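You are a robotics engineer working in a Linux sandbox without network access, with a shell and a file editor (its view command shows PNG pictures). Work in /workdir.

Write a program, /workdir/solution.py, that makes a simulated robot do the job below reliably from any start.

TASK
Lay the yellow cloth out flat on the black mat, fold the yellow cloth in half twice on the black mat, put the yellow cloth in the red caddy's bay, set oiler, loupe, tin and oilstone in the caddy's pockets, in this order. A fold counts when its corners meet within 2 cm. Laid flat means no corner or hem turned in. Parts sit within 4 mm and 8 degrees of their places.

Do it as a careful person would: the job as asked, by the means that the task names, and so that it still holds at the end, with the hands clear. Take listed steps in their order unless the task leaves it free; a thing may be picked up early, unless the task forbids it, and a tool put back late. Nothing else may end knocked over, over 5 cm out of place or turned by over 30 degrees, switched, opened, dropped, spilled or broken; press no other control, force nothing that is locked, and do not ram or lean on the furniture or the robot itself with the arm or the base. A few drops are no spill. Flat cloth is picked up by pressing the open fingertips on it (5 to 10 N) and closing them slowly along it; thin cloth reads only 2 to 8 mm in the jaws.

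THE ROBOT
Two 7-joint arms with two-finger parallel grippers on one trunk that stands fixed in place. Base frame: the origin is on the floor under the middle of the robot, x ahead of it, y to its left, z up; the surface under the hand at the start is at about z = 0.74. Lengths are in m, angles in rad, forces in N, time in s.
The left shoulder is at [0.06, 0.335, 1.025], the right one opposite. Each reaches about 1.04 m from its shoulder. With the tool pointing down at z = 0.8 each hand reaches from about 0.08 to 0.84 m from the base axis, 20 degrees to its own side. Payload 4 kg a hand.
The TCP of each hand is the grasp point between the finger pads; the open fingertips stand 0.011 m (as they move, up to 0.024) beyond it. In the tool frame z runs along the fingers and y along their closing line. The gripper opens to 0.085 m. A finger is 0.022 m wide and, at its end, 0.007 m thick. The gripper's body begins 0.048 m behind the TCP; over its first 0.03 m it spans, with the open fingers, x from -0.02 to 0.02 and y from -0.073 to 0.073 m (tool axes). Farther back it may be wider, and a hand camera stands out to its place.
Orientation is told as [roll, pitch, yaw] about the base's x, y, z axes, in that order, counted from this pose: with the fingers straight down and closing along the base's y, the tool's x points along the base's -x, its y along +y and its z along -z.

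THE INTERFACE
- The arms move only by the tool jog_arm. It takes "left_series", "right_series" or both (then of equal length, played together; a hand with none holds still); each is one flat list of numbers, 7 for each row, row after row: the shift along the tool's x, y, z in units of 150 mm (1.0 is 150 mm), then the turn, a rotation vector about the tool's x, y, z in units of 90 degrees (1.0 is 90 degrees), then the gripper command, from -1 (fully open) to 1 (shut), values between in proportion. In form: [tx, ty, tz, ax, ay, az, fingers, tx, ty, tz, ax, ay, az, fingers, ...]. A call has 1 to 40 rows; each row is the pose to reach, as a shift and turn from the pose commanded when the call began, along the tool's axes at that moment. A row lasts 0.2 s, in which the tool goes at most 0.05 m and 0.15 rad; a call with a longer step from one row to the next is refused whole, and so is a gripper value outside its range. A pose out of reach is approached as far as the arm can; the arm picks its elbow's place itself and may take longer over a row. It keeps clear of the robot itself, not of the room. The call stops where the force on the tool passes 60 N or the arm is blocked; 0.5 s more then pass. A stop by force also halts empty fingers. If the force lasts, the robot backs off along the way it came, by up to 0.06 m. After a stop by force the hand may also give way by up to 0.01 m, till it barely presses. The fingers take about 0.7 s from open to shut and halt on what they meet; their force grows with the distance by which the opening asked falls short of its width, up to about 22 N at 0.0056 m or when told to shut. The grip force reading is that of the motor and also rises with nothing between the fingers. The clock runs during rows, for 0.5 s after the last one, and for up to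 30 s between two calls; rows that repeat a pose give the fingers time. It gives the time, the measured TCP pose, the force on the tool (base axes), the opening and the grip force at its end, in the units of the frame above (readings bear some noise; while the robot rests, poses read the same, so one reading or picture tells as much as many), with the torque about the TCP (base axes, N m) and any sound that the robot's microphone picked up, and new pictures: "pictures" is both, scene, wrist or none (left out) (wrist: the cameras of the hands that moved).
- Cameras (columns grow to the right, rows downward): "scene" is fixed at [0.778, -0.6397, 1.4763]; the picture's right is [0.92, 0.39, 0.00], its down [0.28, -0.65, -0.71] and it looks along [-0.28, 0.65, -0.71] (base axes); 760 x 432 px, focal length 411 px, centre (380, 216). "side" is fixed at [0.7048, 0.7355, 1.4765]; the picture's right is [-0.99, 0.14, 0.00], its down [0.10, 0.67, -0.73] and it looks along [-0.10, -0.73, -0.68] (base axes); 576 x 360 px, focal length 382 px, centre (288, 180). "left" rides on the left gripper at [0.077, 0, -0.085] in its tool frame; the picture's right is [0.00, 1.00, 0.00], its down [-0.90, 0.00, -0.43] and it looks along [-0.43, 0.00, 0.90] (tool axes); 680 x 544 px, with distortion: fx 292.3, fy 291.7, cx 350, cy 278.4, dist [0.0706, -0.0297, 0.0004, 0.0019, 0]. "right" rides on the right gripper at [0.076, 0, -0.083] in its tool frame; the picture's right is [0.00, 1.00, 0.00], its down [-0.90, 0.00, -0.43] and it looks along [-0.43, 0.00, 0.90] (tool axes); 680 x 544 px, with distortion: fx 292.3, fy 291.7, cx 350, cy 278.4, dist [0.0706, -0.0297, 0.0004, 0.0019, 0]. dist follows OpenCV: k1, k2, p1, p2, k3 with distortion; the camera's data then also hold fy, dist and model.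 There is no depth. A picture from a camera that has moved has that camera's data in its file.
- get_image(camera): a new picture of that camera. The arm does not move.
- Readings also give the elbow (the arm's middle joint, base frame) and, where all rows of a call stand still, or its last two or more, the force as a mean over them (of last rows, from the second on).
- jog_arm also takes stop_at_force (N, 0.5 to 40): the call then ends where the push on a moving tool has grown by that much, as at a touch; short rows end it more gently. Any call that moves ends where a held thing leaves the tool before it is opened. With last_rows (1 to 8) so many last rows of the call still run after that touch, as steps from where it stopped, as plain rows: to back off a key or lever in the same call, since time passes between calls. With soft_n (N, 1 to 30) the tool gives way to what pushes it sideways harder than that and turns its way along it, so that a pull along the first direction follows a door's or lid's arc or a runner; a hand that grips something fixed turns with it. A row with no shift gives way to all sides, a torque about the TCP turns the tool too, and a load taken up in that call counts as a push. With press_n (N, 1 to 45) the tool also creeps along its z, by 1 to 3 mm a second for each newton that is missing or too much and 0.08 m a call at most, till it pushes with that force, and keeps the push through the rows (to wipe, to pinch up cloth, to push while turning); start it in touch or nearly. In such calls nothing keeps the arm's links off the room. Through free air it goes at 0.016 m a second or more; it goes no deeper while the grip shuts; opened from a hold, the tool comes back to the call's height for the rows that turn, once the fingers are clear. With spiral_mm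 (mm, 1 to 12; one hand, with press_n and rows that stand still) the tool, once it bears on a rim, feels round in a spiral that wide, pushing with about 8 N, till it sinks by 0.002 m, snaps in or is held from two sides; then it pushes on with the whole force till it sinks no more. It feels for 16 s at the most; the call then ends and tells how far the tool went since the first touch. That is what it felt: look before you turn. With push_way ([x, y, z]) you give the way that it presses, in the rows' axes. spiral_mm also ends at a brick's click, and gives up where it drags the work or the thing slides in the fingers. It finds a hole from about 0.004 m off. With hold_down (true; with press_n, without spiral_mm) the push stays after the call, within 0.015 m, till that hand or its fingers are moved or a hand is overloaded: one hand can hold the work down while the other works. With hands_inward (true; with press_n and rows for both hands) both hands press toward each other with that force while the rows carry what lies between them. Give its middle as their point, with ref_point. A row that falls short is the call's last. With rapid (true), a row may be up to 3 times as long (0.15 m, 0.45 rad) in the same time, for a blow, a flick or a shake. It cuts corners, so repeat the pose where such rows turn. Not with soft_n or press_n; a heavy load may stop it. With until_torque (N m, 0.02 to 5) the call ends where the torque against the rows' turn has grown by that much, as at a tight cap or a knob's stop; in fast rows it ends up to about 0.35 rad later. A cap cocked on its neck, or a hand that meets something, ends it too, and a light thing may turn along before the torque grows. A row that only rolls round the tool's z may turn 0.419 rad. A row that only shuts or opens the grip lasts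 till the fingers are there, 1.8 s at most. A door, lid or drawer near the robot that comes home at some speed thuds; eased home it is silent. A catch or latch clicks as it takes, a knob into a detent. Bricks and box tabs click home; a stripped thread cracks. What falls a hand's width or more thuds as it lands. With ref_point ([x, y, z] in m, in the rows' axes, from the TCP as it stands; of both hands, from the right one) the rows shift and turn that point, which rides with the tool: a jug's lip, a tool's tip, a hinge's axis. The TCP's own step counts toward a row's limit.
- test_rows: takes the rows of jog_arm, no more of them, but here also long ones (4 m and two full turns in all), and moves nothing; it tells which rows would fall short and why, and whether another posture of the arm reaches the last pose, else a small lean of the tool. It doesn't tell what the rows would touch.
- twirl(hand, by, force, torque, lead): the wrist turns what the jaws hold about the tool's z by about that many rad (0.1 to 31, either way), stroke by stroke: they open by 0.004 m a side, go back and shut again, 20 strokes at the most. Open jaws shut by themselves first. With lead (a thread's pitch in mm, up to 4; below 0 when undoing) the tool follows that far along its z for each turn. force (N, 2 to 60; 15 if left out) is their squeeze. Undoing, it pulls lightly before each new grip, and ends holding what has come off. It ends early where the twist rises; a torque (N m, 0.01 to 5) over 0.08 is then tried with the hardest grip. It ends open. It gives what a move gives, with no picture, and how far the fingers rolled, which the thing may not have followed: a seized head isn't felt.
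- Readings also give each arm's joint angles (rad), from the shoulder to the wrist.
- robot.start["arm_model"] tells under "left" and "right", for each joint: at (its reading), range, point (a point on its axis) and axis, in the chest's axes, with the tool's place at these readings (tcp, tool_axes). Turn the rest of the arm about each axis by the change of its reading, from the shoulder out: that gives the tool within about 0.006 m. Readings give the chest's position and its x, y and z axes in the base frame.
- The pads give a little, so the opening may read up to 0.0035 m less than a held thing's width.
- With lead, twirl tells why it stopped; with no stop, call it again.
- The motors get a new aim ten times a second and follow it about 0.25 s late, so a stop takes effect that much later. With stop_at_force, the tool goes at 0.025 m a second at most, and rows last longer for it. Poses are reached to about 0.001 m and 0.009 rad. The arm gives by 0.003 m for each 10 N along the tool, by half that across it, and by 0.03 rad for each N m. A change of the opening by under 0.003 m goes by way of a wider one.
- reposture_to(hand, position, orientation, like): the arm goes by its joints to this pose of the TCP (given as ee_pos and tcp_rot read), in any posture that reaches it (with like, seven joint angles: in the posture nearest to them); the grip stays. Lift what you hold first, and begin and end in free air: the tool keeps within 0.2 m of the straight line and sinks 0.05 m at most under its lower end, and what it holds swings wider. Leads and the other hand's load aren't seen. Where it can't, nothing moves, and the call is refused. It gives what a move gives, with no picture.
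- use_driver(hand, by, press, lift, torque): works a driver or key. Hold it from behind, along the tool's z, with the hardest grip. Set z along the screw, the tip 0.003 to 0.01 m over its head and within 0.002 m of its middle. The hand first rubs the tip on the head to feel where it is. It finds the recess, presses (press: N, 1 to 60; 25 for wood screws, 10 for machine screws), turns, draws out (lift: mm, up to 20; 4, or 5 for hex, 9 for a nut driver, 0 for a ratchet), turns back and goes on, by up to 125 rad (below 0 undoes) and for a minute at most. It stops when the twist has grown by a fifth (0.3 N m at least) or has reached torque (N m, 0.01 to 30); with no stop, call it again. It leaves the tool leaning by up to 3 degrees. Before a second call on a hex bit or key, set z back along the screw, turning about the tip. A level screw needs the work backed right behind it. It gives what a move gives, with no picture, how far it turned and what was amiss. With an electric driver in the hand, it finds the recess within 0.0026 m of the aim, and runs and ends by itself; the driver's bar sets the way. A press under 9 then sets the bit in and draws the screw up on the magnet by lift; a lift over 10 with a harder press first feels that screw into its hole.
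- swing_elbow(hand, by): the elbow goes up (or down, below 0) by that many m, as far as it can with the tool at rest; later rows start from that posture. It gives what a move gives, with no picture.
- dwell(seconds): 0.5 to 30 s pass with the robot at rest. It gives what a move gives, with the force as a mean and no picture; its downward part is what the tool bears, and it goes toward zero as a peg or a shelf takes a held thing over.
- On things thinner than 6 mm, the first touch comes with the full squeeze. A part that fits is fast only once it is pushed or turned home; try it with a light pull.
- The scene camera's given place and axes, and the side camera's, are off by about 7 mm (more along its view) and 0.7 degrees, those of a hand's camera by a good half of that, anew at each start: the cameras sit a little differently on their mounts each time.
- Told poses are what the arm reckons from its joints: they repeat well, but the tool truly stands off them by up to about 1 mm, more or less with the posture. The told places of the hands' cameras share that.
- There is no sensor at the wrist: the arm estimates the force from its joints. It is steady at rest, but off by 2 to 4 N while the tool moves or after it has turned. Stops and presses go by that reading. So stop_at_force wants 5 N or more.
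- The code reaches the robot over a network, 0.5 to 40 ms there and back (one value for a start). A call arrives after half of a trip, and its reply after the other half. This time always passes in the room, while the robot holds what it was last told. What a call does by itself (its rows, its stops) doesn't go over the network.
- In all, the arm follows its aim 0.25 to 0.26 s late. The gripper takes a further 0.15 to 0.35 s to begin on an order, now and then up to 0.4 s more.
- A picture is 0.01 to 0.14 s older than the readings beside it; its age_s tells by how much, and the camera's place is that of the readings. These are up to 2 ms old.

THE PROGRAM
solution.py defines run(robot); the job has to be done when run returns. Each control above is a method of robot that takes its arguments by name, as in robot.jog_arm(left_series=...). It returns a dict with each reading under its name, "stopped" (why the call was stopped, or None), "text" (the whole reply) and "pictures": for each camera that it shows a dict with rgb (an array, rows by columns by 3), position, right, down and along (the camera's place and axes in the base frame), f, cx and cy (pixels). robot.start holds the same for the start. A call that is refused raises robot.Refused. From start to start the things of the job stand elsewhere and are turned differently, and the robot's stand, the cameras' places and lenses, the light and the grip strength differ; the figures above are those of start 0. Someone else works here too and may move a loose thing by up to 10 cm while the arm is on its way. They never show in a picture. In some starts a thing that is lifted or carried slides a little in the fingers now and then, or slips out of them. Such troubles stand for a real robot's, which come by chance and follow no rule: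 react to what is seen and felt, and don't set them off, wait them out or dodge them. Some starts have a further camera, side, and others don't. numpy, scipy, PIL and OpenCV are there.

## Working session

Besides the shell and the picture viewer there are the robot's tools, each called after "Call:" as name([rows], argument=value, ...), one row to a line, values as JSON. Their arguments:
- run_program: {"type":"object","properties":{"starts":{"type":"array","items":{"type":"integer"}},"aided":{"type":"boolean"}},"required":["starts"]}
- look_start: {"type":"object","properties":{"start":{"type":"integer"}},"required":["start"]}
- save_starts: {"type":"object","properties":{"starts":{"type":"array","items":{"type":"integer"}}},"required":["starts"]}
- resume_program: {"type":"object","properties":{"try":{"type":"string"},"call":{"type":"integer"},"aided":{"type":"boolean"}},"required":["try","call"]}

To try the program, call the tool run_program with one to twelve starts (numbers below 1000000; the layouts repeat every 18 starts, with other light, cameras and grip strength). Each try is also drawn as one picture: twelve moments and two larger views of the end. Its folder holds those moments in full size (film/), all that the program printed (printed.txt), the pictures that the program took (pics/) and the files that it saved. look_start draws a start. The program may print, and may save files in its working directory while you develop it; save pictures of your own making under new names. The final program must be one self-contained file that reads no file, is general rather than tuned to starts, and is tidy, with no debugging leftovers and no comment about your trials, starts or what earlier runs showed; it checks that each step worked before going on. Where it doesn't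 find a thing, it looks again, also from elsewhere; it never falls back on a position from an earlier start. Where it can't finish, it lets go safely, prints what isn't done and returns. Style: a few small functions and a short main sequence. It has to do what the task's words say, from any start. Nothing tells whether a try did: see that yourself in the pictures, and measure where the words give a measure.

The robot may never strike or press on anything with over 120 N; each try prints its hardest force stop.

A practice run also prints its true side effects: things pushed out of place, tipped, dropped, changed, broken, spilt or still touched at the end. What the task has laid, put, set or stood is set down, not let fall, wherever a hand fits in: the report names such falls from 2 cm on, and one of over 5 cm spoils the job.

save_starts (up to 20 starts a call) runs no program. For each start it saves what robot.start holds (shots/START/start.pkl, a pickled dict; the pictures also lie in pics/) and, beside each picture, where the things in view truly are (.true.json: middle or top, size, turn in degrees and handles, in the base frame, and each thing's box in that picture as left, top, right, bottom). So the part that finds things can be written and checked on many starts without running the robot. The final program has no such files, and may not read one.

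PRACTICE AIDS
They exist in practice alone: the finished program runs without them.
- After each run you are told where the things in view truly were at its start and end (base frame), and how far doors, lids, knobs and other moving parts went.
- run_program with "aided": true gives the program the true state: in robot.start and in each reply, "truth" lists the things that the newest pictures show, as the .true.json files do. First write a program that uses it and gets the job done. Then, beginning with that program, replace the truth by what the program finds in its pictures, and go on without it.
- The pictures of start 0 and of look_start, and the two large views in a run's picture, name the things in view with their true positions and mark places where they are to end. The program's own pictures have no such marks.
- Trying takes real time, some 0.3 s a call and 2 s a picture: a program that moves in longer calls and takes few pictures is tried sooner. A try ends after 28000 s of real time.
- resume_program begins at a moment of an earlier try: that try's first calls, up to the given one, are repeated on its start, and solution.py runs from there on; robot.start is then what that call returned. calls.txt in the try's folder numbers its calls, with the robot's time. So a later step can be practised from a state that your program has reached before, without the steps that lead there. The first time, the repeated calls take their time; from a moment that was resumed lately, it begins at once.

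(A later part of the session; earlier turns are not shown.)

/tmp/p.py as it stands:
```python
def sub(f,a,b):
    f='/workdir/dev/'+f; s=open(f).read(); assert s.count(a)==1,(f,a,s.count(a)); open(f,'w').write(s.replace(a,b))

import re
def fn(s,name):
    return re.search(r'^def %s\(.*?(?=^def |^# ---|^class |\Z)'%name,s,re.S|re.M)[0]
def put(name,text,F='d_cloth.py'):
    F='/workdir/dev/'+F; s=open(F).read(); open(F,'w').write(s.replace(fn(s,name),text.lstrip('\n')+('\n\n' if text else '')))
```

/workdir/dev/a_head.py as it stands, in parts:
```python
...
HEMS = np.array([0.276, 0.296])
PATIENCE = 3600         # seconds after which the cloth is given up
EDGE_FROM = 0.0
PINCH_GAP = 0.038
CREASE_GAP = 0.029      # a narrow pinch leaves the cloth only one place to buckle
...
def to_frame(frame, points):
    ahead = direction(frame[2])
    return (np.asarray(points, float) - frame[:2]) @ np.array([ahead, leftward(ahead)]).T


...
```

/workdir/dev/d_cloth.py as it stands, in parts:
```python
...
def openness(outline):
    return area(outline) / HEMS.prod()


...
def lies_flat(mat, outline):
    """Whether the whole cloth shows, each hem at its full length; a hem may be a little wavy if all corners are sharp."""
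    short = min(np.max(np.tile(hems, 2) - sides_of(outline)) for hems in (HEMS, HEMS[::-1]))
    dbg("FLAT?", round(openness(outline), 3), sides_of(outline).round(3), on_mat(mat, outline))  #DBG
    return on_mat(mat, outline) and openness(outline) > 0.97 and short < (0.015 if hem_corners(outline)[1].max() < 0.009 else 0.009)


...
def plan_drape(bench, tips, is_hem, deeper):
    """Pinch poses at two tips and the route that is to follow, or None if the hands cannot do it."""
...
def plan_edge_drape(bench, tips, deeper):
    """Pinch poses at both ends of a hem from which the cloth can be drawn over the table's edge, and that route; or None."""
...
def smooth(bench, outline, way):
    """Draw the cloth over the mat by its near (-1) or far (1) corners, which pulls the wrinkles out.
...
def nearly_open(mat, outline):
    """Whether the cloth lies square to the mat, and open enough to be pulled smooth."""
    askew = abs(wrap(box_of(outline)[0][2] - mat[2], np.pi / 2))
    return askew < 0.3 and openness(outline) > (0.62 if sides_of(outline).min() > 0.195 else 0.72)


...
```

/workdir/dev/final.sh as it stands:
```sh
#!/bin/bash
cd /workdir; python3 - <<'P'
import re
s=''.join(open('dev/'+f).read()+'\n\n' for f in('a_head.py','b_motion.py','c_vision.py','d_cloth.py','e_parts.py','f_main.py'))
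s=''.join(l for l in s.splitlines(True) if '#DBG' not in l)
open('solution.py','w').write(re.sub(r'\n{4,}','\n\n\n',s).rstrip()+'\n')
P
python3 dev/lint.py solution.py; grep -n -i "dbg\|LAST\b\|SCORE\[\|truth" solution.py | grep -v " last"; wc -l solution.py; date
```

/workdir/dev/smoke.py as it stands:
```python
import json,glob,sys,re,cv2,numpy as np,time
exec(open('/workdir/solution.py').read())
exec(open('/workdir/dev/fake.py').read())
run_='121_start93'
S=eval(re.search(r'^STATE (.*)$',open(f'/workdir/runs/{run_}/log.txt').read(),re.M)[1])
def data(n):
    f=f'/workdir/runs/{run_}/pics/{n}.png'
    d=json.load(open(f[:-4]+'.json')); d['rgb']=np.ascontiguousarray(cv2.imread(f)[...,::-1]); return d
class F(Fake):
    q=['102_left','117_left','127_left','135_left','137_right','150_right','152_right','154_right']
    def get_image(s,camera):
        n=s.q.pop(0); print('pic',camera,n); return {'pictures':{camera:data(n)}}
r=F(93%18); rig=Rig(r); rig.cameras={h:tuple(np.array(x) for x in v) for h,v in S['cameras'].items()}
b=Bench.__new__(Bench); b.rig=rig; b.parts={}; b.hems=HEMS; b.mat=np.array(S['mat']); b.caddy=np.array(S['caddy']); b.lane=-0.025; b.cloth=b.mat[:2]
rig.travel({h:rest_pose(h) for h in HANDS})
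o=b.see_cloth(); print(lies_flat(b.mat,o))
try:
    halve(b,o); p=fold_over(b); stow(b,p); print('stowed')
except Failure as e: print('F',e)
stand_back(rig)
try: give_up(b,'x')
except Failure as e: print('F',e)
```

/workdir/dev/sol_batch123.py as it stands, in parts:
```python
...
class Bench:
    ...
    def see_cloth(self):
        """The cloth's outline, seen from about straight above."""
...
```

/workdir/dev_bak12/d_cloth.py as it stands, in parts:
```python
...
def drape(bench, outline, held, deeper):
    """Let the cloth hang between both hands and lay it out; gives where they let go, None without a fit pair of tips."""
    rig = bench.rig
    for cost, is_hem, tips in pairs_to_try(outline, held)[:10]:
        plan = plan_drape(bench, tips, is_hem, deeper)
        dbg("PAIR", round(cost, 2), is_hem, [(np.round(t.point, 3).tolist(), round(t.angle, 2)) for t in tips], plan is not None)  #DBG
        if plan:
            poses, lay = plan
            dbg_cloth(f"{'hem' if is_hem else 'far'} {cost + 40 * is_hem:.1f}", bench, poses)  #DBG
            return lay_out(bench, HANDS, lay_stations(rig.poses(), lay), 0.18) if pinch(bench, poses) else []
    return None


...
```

```bash
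cd /workdir; cat dev/d_cloth.py | sed -n 1,520p
```

```text
# ---------------------------------------------------------------- seeing the cloth

def resampled(outline, step=0.002):
    closed = ndimage.gaussian_filter1d(outline, 1.5, axis=0, mode="wrap")
    closed = np.vstack([closed, closed[:1]])
    run = np.concatenate([[0], np.cumsum(np.linalg.norm(np.diff(closed, axis=0), axis=1))])
    ticks = np.arange(0, run[-1], step)
    return np.stack([np.interp(ticks, run, closed[:, k]) for k in (0, 1)], 1)


def spot_cloth(view):
    """The outline of the broadest yellow patch, a point every 2 mm, or None."""
    plan = Plan(view.ground(view.centre, MAT_Z)[0], 0.45, MAT_Z + 0.002, 0.001)
    mask = np.uint8(view.sample(plan.points, view.mask(YELLOW)) > 0.5)
    broad = cv2.distanceTransform(mask, cv2.DIST_L2, 3) * plan.step
    if broad.max() < 0.016:
        return None
    labels = cv2.connectedComponents(mask)[1]
    outline = resampled(plan.outlines(labels == labels.flat[broad.argmax()])[0])
    LAST[:] = [view, outline]  #DBG
    return outline if openness(outline) > 0.08 else None


def openness(outline):
    return area(outline) / HEMS.prod()


def depth_in(outline, point):
    return cv2.pointPolygonTest(np.float32(outline), tuple(map(float, point)), True)


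def on_mat(mat, outline, margin=0.004):
    return np.abs(to_frame(mat, outline)).max() < MAT_SIDE / 2 - margin


def corners_of(outline):
    """The four corners of a roughly oblong outline: near right, far right, far left, near left."""
    frame = box_of(outline)[0]
    local = to_frame([*frame[:2], wrap(frame[2], np.pi / 2)], outline)
    return outline[np.argmax(local @ SQUARE.T, axis=0)]


def box_corners(outline):
    frame, sides = box_of(outline)
    return corners_of(from_frame(frame, SQUARE * sides / 2))


def hem_corners(outline):
    """Where the hems of a nearly open cloth point to, and how far its corners stay short of that."""
    corners = []
    for seen in corners_of(outline):
        points = at_height(np.roll(outline, -np.linalg.norm(outline - seen, axis=1).argmin(), 0), 1.0)
        x, y, scale = np.cross(np.cross(points[22], points[50]), np.cross(points[-22], points[-50]))
        corners.append((x / scale, y / scale) if scale > 0.0015 else seen)
    return np.array(corners), np.array([-depth_in(outline, corner) for corner in corners]).clip(0)


def sides_of(outline):
    """The distances from corner to corner: right, far, left and near side."""
    corners = corners_of(outline)
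    return np.linalg.norm(corners - np.roll(corners, -1, 0), axis=1)


def lies_flat(mat, outline):
    """Whether the whole cloth shows, each hem at its full length; a hem may be a little wavy if all corners are sharp."""
    short = min(np.max(np.tile(hems, 2) - sides_of(outline)) for hems in (HEMS, HEMS[::-1]))
    dbg("FLAT?", round(openness(outline), 3), sides_of(outline).round(3), on_mat(mat, outline))  #DBG
    return on_mat(mat, outline) and openness(outline) > 0.97 and short < (0.015 if hem_corners(outline)[1].max() < 0.009 else 0.009)


class Tip:
    """A point of the cloth's outline, with the outline's inner angle there and the way inward."""

    def __init__(self, outline, index, arm=8):
        self.outline, self.index, self.point = outline, index, outline[index]
        start = bearing(outline[(index + arm) % len(outline)] - self.point)
        self.angle = (bearing(outline[index - arm] - self.point) - start) % (2 * np.pi)
        self.inward, self.depth = start + self.angle / 2, 0.008


def tips_of(outline, widest=2.4):
    """The outline's tips; two that lie close together are approached askew, so that a pinch takes only one."""
    tips = [Tip(outline, index) for index in range(len(outline))]
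    least = ndimage.minimum_filter1d([tip.angle for tip in tips], 17, mode="wrap")
    tips = [tip for tip, angle in zip(tips, least) if tip.angle == angle < widest]
    for first, second in zip(tips, tips[1:] + tips[:1]):
        close = np.linalg.norm(first.point - second.point) < 0.042
        if close and depth_in(outline, (first.point + second.point) / 2) < -0.003:
            first.inward, second.inward = first.inward - 0.6, second.inward + 0.6
            first.depth = second.depth = 0.004
    return tips


def hem_doubt(first, second):
    """How little the outline from one tip on to the next looks like a whole hem with two clean corners."""
    run = np.roll(first.outline, -first.index, 0)[:(second.index - first.index) % len(first.outline)]
    chord = second.point - first.point
    bulge, length = (run - first.point) @ leftward(unit(chord)), 0.002 * len(run)
    misfit = max(HEMS[0] - (length + np.linalg.norm(chord)) / 2, 0) / 0.025 + max(length + 0.004 - HEMS[1], 0) / 0.008
    skew = sum(max((tip.angle - 1.75) / 0.3, (1.5 - tip.angle) / 0.6, 0) ** 2 for tip in (first, second))
    return misfit ** 2 + (bulge.min() / 0.015) ** 2 + (bulge.max() / 0.025) ** 2 + skew


def pairs_to_try(outline, held):
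    """Pairs of tips to lift the cloth by, best first: likely hems, then tips that lie far apart."""
    ranked, opened = [], openness(outline) > 0.6
    for first, second in itertools.permutations(tips_of(outline), 2):
        length = np.linalg.norm(first.point - second.point)
        again = sum(any(np.linalg.norm(tip.point - xy) < 0.06 for xy in held) for tip in (first, second))
        doubt = hem_doubt(first, second) + (2 * again if opened else 20 * (again == 2) + 5 * (len(held) == 1))
        if doubt < (40 if opened else 9):
            ranked.append((doubt - 40, True, (first, second)))
        if first.angle < second.angle and length > 0.19:
            ranked.append((20 - 30 * length + 20 * (again == 2) + max(first.angle, 1.7) + max(second.angle, 1.7), False, (first, second)))
    return sorted(ranked, key=lambda entry: entry[0])


# ---------------------------------------------------------------- handling the cloth

# The cloth is lifted to `hang` plus `over`, turned by `turn`, and drawn down over `run` along `way` to `end`.
Lay = namedtuple("Lay", "end way run hang turn over", defaults=[0.0])


def finger_reach(gap):
    """How far the fingertips stand beyond the TCP."""
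    return 0.025 - 2.4 * max(gap - 0.012, 0) ** 2


def tips_at(p):
    return p[:3] + finger_reach(p[6]) * tool_axes(p)[:, 2]


def regapped(p, gap):
    """The pose with another gap and the fingertips as far out as before."""
    place = tips_at(p) - finger_reach(gap) * tool_axes(p)[:, 2]
    return pose(place, place[2], p[3], gap, p[4:6])


def tips_pose(xy, z, heading, gap, lean):
    """The pose with the fingertips at xy and their lowest edge at z."""
    p = pose(xy, z, heading, gap, lean)
    axes = tool_axes(p)
    p[:3] -= finger_reach(gap) * axes[:, 2]
    p[2] += np.abs(axes[2, :2]) @ [0.011, 0.007 + gap / 2]
    return p


def on_tips(hand, xy, z, heading, gap, way=None, lean=(0.0, 0.0)):
    """The same, with as much added lean, outward or along `way`, as reach requires."""
    way = direction(outward(hand, xy)) if way is None else way
    for more in np.arange(0, 1.5, 0.02):
        p = tips_pose(xy, z, heading, gap, lean + more * way)
        if reachable(hand, p):
            break
    return p


def level_pinch(hand, xy, heading, gap, turn=0.0, lean=(0.0, 0.0)):
    """A pose with both fingertips level on the cloth, the wrist free to turn on by `turn`."""
    out = outward(hand, xy)
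    twist = wrap(heading - out, np.pi)
    way = direction(out + twist)
    p = on_tips(hand, xy, MAT_Z, out + wrap(twist + turn / 2, np.pi) - turn / 2, gap, way, lean)
    return on_tips(hand, xy + unit(p[4:6]) * min(0.04 * np.linalg.norm(p[4:6]), 0.008), MAT_Z, p[3], gap, way, lean)


def tip_pinch(hand, tip, deeper=0.0, turn=0.0, gap=PINCH_GAP):
    """A pose with a finger on either side of a tip, turned off that as little as reach allows."""
    out, spot = outward(hand, tip.point), tip.point + (tip.depth + deeper) * direction(tip.inward)
    for heading in out + wrap(tip.inward - out, np.pi) * np.linspace(1, 0, 11):
        p = level_pinch(hand, spot, heading, gap + 2 * deeper, turn)
        if np.linalg.norm(p[4:6]) < 0.55:
            break
    return p


def feasible(stations, obstacles):
    """Whether the hands can take each of these sets of poses, clear of each other and of the things about."""
    for poses in stations:
        for hand, p in poses.items():
            too_flat = p[2] < MAT_Z + 0.05 and np.linalg.norm(p[4:6]) > MAX_LEAN
            if too_flat or not reachable(hand, p) or stretch(hand, p) < ARM_FOLDED or clearance(body(hand, p), obstacles) < 0.002:
                return False
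        if len(poses) == 2 and arms_apart(poses) < 0.008:
            return False
    return True


def arranged(wishes, obstacles):
    """Poses for both hands' (xy, z, heading, gap, lean), leaned off that as little as reach and room allow."""
    def poses(more, least_gap):
        return {hand: tips_pose(xy, z, heading, max(gap, least_gap), lean + extra)
                for (hand, (xy, z, heading, gap, lean)), extra in zip(wishes.items(), more.reshape(2, 2))}

    def slack(more):
        opened = poses(more, PINCH_GAP)
        reach = [ARM_REACH - 0.002 - stretch(hand, p) for hand, p in opened.items()]
        room = [clearance(body(hand, p), obstacles) - 0.005 for hand, p in opened.items()]
        return 10 * np.array([arms_apart(opened) - 0.01, *reach, *room])

    best = minimize(lambda more: more @ more, np.zeros(4), constraints={"type": "ineq", "fun": slack},
                    method="SLSQP", options={"maxiter": 25, "ftol": 1e-4})
    return poses(best.x, 0.0)


def carry(rig, stations, **options):
    return rig.move({hand: [poses[hand] for poses in stations] for hand in stations[0]}, **options)


def raised(poses, dz, gap=None):
    return {hand: changed(p, dz=dz, gap=gap) if dz < 0.04 else leaned(hand, changed(p, dz=dz, gap=gap))
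            for hand, p in poses.items()}


def middle_of(poses):
    return np.mean([tips_at(p)[:2] for p in poses.values()], axis=0)


def moved(poses, place, turn, height):
    """The poses shifted and turned as one, so that the middle of their fingertips is at this place."""
    return {hand: on_tips(hand, from_frame([*place, turn], tips_at(p)[:2] - middle_of(poses)),
                          MAT_Z + height, p[3] + turn, p[6]) for hand, p in poses.items()}


def lay_stations(poses, lay):
    """The way up until the cloth hangs free, and the slanting way down that draws it out."""
    start, top = lay.end - lay.run * lay.way, lay.hang + lay.over
    up = [moved(poses, middle_of(poses), 0, part * top) for part in (0.5, 1)]
    up += [moved(poses, start + part * (middle_of(poses) - start), (1 - part) * lay.turn, top) for part in (0.5, 0)]
    down = [moved(poses, start + part * lay.run * lay.way, lay.turn, height * lay.hang + 0.003)
            for part, height in ((0, 1), (0.33, 0.76), (0.9, 0.1), (1, 0))]
    return up, down


def holding(rig, hands):
    return [hand for hand in hands if 0.0005 < rig.gap(hand) < 0.016]


def touch_down(rig, poses):
    """Bring the open fingertips down to the cloth; false if they meet something or do not get there."""
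    rig.travel({**{other(hand): aside(other(hand), p) for hand, p in poses.items()}, **raised(poses, 0.12)})
    carry(rig, [raised(poses, 0.055)], speed=0.12)
    free = carry(rig, [raised(poses, dz) for dz in (0.03, 0.006)], stop_at_force=10)
    return free and all(rig.is_at(hand, p) for hand, p in poses.items())


def downward(rig, hands):
    """Straight down, in the tools' axes."""
    return unit(-sum(tool_axes(rig.pose(hand))[2] for hand in hands)).tolist()


def shut_along(rig, poses, drift):
    """Press the fingertips down and shut them slowly; false if cloth that springs off a finger cuts that short."""
    rows, count = {}, int(max(map(rig.gap, poses)) / 0.0035) + 2
    for hand, p in poses.items():
        p = changed(p, rig.pose(hand)[2] - regapped(p, rig.gap(hand))[2])
        rows[hand] = [changed(regapped(p, gap), shift=np.multiply(drift, (p[6] - gap) / 2))
                      for gap in np.pad(np.linspace(rig.gap(hand), 0, count), 2, "edge")]
    return rig.play(rows, press_n=9, push_way=downward(rig, poses))


def rise(rig, hands, *heights, gap=None, **options):
    return carry(rig, [raised(rig.poses(hands), dz, gap) for dz in heights], **options)


def pinch(bench, poses, drift=(0, 0)):
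    """Press the open fingertips on the cloth, shut them along it and lift a little; true if all hands hold it.

    With a `drift`, the finger on that side stays where it is.
    """
    rig = bench.rig
    if touch_down(rig, poses) and any(shut_along(rig, poses, drift) for _ in range(12)) and holding(rig, poses) == list(poses):
        rise(rig, poses, 0.022, gap=0, speed=0.04)
        if holding(rig, poses) == list(poses):
            return True
    dbg("PINCH FAILED")  #DBG
    let_go(bench, poses)
    return False


def let_go(bench, hands, gap=PINCH_GAP):
    """Open and rise, leaving the cloth behind; gives the places of the fingertips."""
    rig, poses = bench.rig, bench.rig.poses(hands)
    shut = {hand: rig.gap(hand) for hand in hands if rig.grip[hand] == 0}
    gap = max([gap] + [thickness + 0.008 for thickness in shut.values()])
    carry(rig, [raised(poses, 0, gap)])
    top = raised(poses, 0.12)
    if len(top) == 2 and arms_apart(top) < 0.005:
        top = arranged({hand: (tips_at(p), tips_at(p)[2], p[3], gap, poses[hand][4:6]) for hand, p in top.items()}, bench.obstacles())
    carry(rig, [raised(poses, 0.015, gap), raised(poses, 0.035, gap), raised(top, 0, gap)])
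    for hand, thickness in shut.items():
        if thickness < 2 * EMPTY and clings(rig, hand):
            dbg("SLIP SNAG")  #DBG
            return trail(bench, hand)
    return [tips_at(p)[:2] for p in poses.values()]


def clings(rig, hand):
    """Whether cloth stays at the open fingertips, however high they go."""
    for dz in (0.13, 0.13, 0):
        view, tips = rig.picture(hand), tips_at(rig.pose(hand))
        share = view.sample(Plan(tips, 0.025, tips[2] - 0.01, 0.005).points, view.mask(YELLOW)).mean()
        dbg("CLINGS?", hand, share)  #DBG
        if share < 0.2:
            return False
        rig.travel({**raised(rig.poses([hand]), dz), other(hand): aside(other(hand), tips)})
    return True


def lay_out(bench, hands, stations, speed):
    """Lay the held cloth down and let go; if two hands are stopped on the way, one trails it over the mat."""
    rig, (up, down) = bench.rig, stations
    if not (carry(rig, up, speed=speed, hold=2) and carry(rig, down, speed=speed)) and len(hands) == 2:
        dbg("SLIP", rig.state["stopped"])  #DBG
        return hand_over(bench)
    return let_go(bench, hands)


def side_of(mat):
    """1 if the mat lies to the left, else -1."""
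    return 1 if nearest_hand(mat) == "left" else -1


def trail(bench, hand):
    """Let the cloth hang from one hand and lay it down along the mat's diagonal."""
    rig, mat = bench.rig, bench.mat
    way = direction(mat[2] + side_of(mat) * np.pi / 4)
    way, run = (way, 0.44) if hand == nearest_hand(mat) else (-way, 0.25)
    end, p = mat[:2] + 0.17 * way, rig.pose(hand)
    rig.go(other(hand), max((aside(other(hand), xy) for xy in (p, end, end - run * way)), key=lambda q: abs(q[1])))
    return lay_out(bench, [hand], lay_stations({hand: p}, Lay(end, way, run, 0.39, outward(hand, end) - p[3], 0.12)), 0.21)


def hand_over(bench):
    """Let go with one hand and, if the other still holds the cloth, trail it over the mat; gives where it was let go."""
    keep = holding(bench.rig, HANDS)[:1]
    ends = let_go(bench, [hand for hand in HANDS if hand not in keep])
    return trail(bench, *keep) if keep else ends


def give_up(bench, reason):
    """End a fold that has gone wrong."""
    dbg("SLIP give up", bench.rig.state["stopped"], [bench.rig.gap(hand) for hand in HANDS])  #DBG
    hand_over(bench)
    bench.cloth = bench.mat[:2]
    raise Failure(reason)


# ---------------------------------------------------------------- spreading

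def plan_drape(bench, tips, is_hem, deeper):
    """Pinch poses at two tips and the route that is to follow, or None if the hands cannot do it."""
    mat, plans = bench.mat, []
    for left, right in (tips, tips[::-1]):
        line = left.point - right.point
        if is_hem:
            body_beyond = (left.outline.mean(0) - right.point) @ leftward(line) < 0
            # A cloth that dragging has not made flat is laid with its other face up.
            body_beyond ^= openness(left.outline) > (0.95 if body_beyond else 0.74)
            way, run = direction(mat[2]) * (-1 if body_beyond else 1), 0.35
            end = from_frame(mat, [-0.17 if body_beyond else 0.135, bench.lane])
        else:
            way, run = direction(mat[2] - side_of(mat) * np.pi / 4), 0.29
            end = mat[:2] + 0.03 * way
        across = bearing(leftward(way)) % np.pi
        poses = {hand: tip_pinch(hand, tip, deeper, wrap(across - bearing(line))) for hand, tip in zip(HANDS, (left, right))}
        lay = Lay(end, way, run, 0.315, wrap(across - bearing(tips_at(poses["left"]) - tips_at(poses["right"]))))
        if abs(lay.turn) < 2.2 and feasible(sum(lay_stations(poses, lay), [poses, raised(poses, 0.12)]), bench.obstacles()):
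            plans.append((max(np.linalg.norm(p[4:6]) for p in poses.values()) + 0.1 * abs(lay.turn), poses, partial(lay_stations, lay=lay)))
    return min(plans, key=lambda plan: plan[0])[1:] if plans else None


def edge_stations(bench, poses):
    """The way that hangs the cloth beside the table, and the way that draws it up over the edge, which wipes it flat."""
    def station(xy, height, part):
        return arranged({hand: (from_frame([*xy, part * turn], tips_at(poses[hand])[:2] - middle), MAT_Z + height,
                                poses[hand][3] + part * turn, 0.0, np.array([0, part * lean]))
                         for hand, lean in zip(HANDS, (-0.1, 0.4))}, bench.obstacles())

    middle, turn = middle_of(poses), wrap(bench.mat[2] - bearing(tips_at(poses["left"]) - tips_at(poses["right"])))
    start, end = from_frame(bench.mat, [[-0.03, OFF_TABLE + 0.015], [-0.03, np.clip(-bench.mat[1], -0.15, -0.11)]])
    up = [station(middle, 0.16, 0)] + [station(middle + part * (start - middle), 0.33, part) for part in np.linspace(0, 1, 6)]
    down = [station(start, 0.18, 1)] + [station(start + part * (end - start), 0.03, 1) for part in np.linspace(0, 0.88, 5)]
    return up, down + [station(end, 0.003, 1)]


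def plan_edge_drape(bench, tips, deeper):
    """Pinch poses at both ends of a hem from which the cloth can be drawn over the table's edge, and that route; or None."""
    left, right = sorted(tips, key=lambda tip: -tip.point @ [0.5, 1])
    turn = wrap(bench.mat[2] - bearing(left.point - right.point))
    poses = {hand: tip_pinch(hand, tip, deeper, turn) for hand, tip in zip(HANDS, (left, right))}
    if side_of(bench.mat) > 0 and feasible([poses, raised(poses, 0.12)], bench.obstacles()):
        stations = sum(edge_stations(bench, poses), [poses])
        between = [{hand: (first[hand] + second[hand]) / 2 for hand in HANDS} for first, second in zip(stations, stations[1:])]
        if feasible(stations, bench.obstacles()) and min(map(arms_apart, between)) > 0.005:
            return poses, partial(edge_stations, bench)
    return None


def drape(bench, outline, held, deeper):
    """Let the cloth hang between both hands and lay it out; gives where they let go, None without a fit pair of tips."""
    for cost, is_hem, tips in pairs_to_try(outline, held)[:10]:
        plan = (is_hem and openness(outline) > EDGE_FROM and plan_edge_drape(bench, tips, deeper)) or plan_drape(bench, tips, is_hem, deeper)
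        dbg("PAIR", round(cost, 2), is_hem, [(np.round(t.point, 3).tolist(), round(t.angle, 2)) for t in tips], plan is not None)  #DBG
        if plan:
            poses, route = plan
            dbg_cloth(f"{'edge' if route.func is edge_stations else 'hem' if is_hem else 'far'} {cost + 40 * is_hem:.1f}", bench, poses)  #DBG
            return lay_out(bench, HANDS, route(bench.rig.poses()), 0.18) if pinch(bench, poses) else []
    return None


def shake_out(bench, outline, held, misses):
    """Pinch an outlying tip and trail the cloth over the mat by it; gives where the hand let go."""
    away, plans = np.mean(held or outline, axis=0), []
    for hand in (nearest_hand(bench.mat), other(nearest_hand(bench.mat))):
        for tip in sorted(tips_of(outline, np.pi), key=lambda tip: 0.04 * tip.angle - np.linalg.norm(tip.point - away)):
            poses = {hand: tip_pinch(hand, tip, 0.004 * (misses % 3))}
            if feasible([poses], bench.obstacles() + [0, 0, 0, 0.008]):
                plans.append(poses)
    if not plans:
        raise Failure("no hand can get at the cloth")
    poses = plans[misses % len(plans)]
    dbg_cloth("one", bench, poses)  #DBG
    return trail(bench, *poses) if pinch(bench, poses) else []


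def smooth(bench, outline, way):
    """Draw the cloth over the mat by its near (-1) or far (1) corners, which pulls the wrinkles out.

    If one of them is turned in, it is first slid out over the mat's side and back: the edge peels out what is tucked under.
    """
    def station(shift):
        return {hand: on_tips(hand, spot + shift, MAT_Z, outward(hand, spot), 0.02) for hand, spot in zip(HANDS, spots)}

    rig, mat, pair = bench.rig, bench.mat, [3, 0] if way < 0 else [2, 1]
    (ideal, lacks), seen = (values[pair] for values in hem_corners(outline)), corners_of(outline)[pair]
    side, plans = 1 - 2 * lacks.argmax(), [(seen, 0.026, 0.0)]
    if openness(outline) > 0.88 and lacks.max() > 0.009:
        over = min(1.4 * lacks.max() + 0.012, 0.05)
        plans.insert(0, (ideal, over + 0.02, side * (MAT_SIDE / 2 + over) - to_frame(mat, ideal[lacks.argmax()])[1]))
    for (corners, inset, swerve), reach in itertools.product(plans, (-0.158, -0.145, -0.13) if way < 0 else (0.15, 0.13, 0.11)):
        angle = bearing(corners[0] - corners[1]) - np.pi / 2
        spots = [from_frame([*corner, angle], [-0.026 * way, inward * inset]) for corner, inward in zip(corners, (-1, 1))]
        poses = station(0)
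        ends = moved(poses, from_frame(mat, [reach, bench.lane]), mat[2] - angle, 0.0)
        halfway = moved(poses, (middle_of(poses) + middle_of(ends)) / 2, (mat[2] - angle) / 2, 0.0)
        stations = [station(swerve * leftward(direction(mat[2]))), poses, halfway, ends]
        if feasible(stations, bench.obstacles()):
            dbg_cloth(f"{'wipe' if swerve else 'drag'} {way}", bench, poses)  #DBG
            if touch_down(rig, poses):
                carry(rig, [raised(poses, -0.0005)], speed=0.02, hold=1)
                carry(rig, [raised(poses, -0.0005) for poses in stations], speed=0.05)
                bench.cloth = bench.cloth + middle_of(ends) - middle_of(poses)
            rise(rig, HANDS, 0.02, 0.12)
            return


def iron(bench, hand, corner, way, span, height):
    """Hold the cloth down with one fingertip, `span` inside a corner, while the other strokes that corner out along `way`."""
    stroke = [{hand: changed(level_pinch(hand, corner - (span - gap / 2) * way, bearing(way) + np.pi / 2, gap, lean=0.05 * way), height)}
              for gap in np.linspace(0, span, int(span / 0.004))]
    for poses in stroke:
        poses[hand][3] = stroke[0][hand][3]
    if feasible(stroke, bench.obstacles()):
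        if touch_down(bench.rig, stroke[0]):
            carry(bench.rig, stroke[:1] + stroke, speed=0.03, hold=2)
        rise(bench.rig, [hand], 0.02, 0.12)
        if height < 0 and clings(bench.rig, hand):
            trail(bench, hand)


def nearly_open(mat, outline):
    """Whether the cloth lies square to the mat, and open enough to be pulled smooth."""
    askew = abs(wrap(box_of(outline)[0][2] - mat[2], np.pi / 2))
    return askew < 0.3 and openness(outline) > (0.62 if sides_of(outline).min() > 0.195 else 0.72)


def touch_up(bench, outline):
    """Pull a nearly open cloth smooth, ending on the mat's near part, and stroke its corners flat; gives its outline."""
    mat, flaws = bench.mat, []
    while nearly_open(mat, outline) and (len(flaws) < 2 or flaws[-1] < flaws[-2] - 0.008):
        for way in (1, -1) if to_frame(mat, bench.cloth)[0] < -0.005 else (-1, 1, -1):
            if nearly_open(mat, outline) and not (way > 0 and lies_flat(mat, outline)):
                smooth(bench, outline, way)
                outline = bench.see_cloth()
        if openness(outline) > 0.97 and not lies_flat(mat, outline):
            corners, lacks = hem_corners(outline)
            corner, hand = corners[lacks.argmax()], "left" if lacks.argmax() > 1 else "right"
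            dbg_cloth(f"iron {lacks.argmax()}", bench)  #DBG
            iron(bench, hand, corner, unit(corner - corners.mean(0)), min(2 * lacks.max() + 0.03, FULL_GAP), -0.0005)
            outline = bench.see_cloth()
        if openness(outline) < 0.93 or lies_flat(mat, outline):
            break
        flaws.append(2 * HEMS.sum() - sides_of(outline).sum())
    return outline


def spread(bench):
    """Hang the cloth up and lay it down until it lies flat on the mat; gives its outline."""
    mat, held, misses, history = bench.mat, [], 0, []
    while bench.rig.state["time"] < PATIENCE:
        outline = bench.see_cloth() if misses else touch_up(bench, bench.see_cloth())
        if lies_flat(mat, outline) and nearly_open(mat, outline):
            bench.rig.report("the cloth lies flat")
            return outline
        history.append(openness(outline))
        afresh = misses > 2 or not on_mat(mat, bench.cloth) or max(history) < max(history[:-3], default=-1) + 0.03
        other_hem = history[-1] < np.clip(max(history[:-1], default=0) + 0.03, 0.72, 0.95)
        ends = None if afresh else drape(bench, outline, held if other_hem else [], 0.004 * misses)
        if ends is None:
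            ends, history = shake_out(bench, outline, held, misses), []
        if ends and not on_mat(mat, bench.cloth):
            bench.survey()
        if ends:
            held, bench.cloth = ends, mat[:2]
        misses = 0 if ends else misses + 1
    raise Failure("the cloth could not be laid flat")
```

```bash
cd /workdir; python3 - <<'P'
exec(open('/tmp/p.py').read())
sub('a_head.py','EDGE_FROM = 0.0\n','')
sub('a_head.py','PATIENCE = 3600 ','PATIENCE = 2350 ')
sub('d_cloth.py','''        plan = (is_hem and openness(outline) > EDGE_FROM and plan_edge_drape(bench, tips, deeper)) or plan_drape(bench, tips, is_hem, deeper)
''','''        plan = plan_drape(bench, tips, is_hem, deeper)
        if not plan and is_hem and held and openness(outline) > 0.74:
            plan = plan_edge_drape(bench, tips, deeper)
''')
sub('d_cloth.py','''        for way in (1, -1) if to_frame(mat, bench.cloth)[0] < -0.005 else (-1, 1, -1):
            if nearly_open(mat, outline) and not (way > 0 and lies_flat(mat, outline)):
                smooth(bench, outline, way)
                outline = bench.see_cloth()
''','''        best = 0.0
        for way in (1, -1) if to_frame(mat, bench.cloth)[0] < -0.005 else (-1, 1, -1):
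            if nearly_open(mat, outline) and not (way > 0 and lies_flat(mat, outline)):
                smooth(bench, outline, way)
                outline = bench.see_cloth()
                best = max(best, openness(outline))
''')
sub('d_cloth.py','if openness(outline) < 0.93 or lies_flat(mat, outline):','if best < 0.93 or lies_flat(mat, outline):')
P
dev/final.sh; timeout 60 python3 dev/smoke.py 2>&1 | tail -8; sed -n 770,815p dev/d_cloth.py; cat dev/f_main.py
```

```text
unused: []
249:                rows[hand] += list(np.linspace(last[hand], goal, int(count) + 2)[1:])
1227:        middle = first + part * (last - first) - bend / 2 * part * (1 - part) * leftward(last - first)
1603 solution.py
pic left 135_left
   80 s: the corners that show meet within 14 mm
pic right 137_right
pic right 150_right
  105 s: the corners that show meet within 12 mm
pic right 152_right
stowed
F x


def stow(bench, packet):
    """Put the folded cloth in the bay, and check that it lies there still well folded."""
    bench.find_caddy()
    # In the bay the second layer's corner is hidden under the top one; it keeps about this far to its side.
    hidden = max(packet.axes[1] @ (packet.steps[0] - packet.top) - 0.005, 0)
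    for bite in (0.003, 0.007, 0.011, 0.005, 0.009):
        packet = square_up(bench, Packet(bench, tow(bench, packet, bite)))
        if packet.axes[1] @ (packet.top - packet.corners[0]) + hidden > 0.0175:
            raise Failure("the upper corners slid aside on the way to the bay")
        bench.find_caddy()
        if in_bay(bench.caddy, packet.outline):
            return
    raise Failure("the cloth did not get into the bay")


def stand_back(rig):
    """Set down whatever is still held and take the hands clear."""
    for hand in HANDS:
        if rig.grip[hand] == 0 and rig.gap(hand) > EMPTY:
            rig.go(hand, changed(rig.pose(hand), MAT_Z + 0.012 - tips_at(rig.pose(hand))[2]), stop_at_force=6)
        if rig.pose(hand)[2] < 0.88:
            release(rig, hand, np.clip(rig.gap(hand) + 0.008, 0.03, FULL_GAP))
    rig.travel({hand: rest_pose(hand) for hand in HANDS})


def put_cloth_away(bench):
    """Spread, fold and stow the cloth, beginning anew whenever a step does not come out right."""
    for attempt in range(20):
        try:
            if attempt:
                stand_back(bench.rig)
            halve(bench, spread(bench))
            stow(bench, fold_over(bench))
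            return
        except (Failure, bench.rig.robot.Refused) as error:
            bench.rig.report(error)
        if bench.rig.state["time"] > PATIENCE:
            break
    raise Failure("the cloth could not be folded and stowed")




# ---------------------------------------------------------------- the job

@guarded  #DBG
def run(robot):
    rig, undone = Rig(robot), ["cloth"] + [part.name for part in PARTS]
    dbg_truth(robot.start); _N[0] = 0  #DBG
    try:
        bench = Bench(rig)
        dbg_bench(bench)  #DBG
        put_cloth_away(bench)
        rig.report(f"the {undone.pop(0)} lies in the bay")
        dbg("DONE", "OK")  #DBG
        for part in PARTS:
            set_part(bench, part)
            rig.report(f"the {undone.pop(0)} sits in its pocket")
            dbg("DONE", part.name[:4])  #DBG
    except (Failure, robot.Refused) as error:
        dbg("Failure", error, __import__("traceback").format_exc())  #DBG
        rig.report(f"stopped, {error}; not put away: {', '.join(undone)}")
    try:
        stand_back(rig)
    except (Failure, robot.Refused) as error:
        rig.report(f"the hands could not be taken back, {error}")
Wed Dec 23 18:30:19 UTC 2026
```

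```bash
cd /workdir; cp solution.py dev/sol_batch125.py; mkdir -p dev_bak13; cp dev/[a-f]_*.py dev_bak13/; python3 -c "import ast;ast.parse(open('solution.py').read())"; grep -n "PATIENCE =" solution.py
```

```text
29:PATIENCE = 2350         # seconds after which the cloth is given up
```

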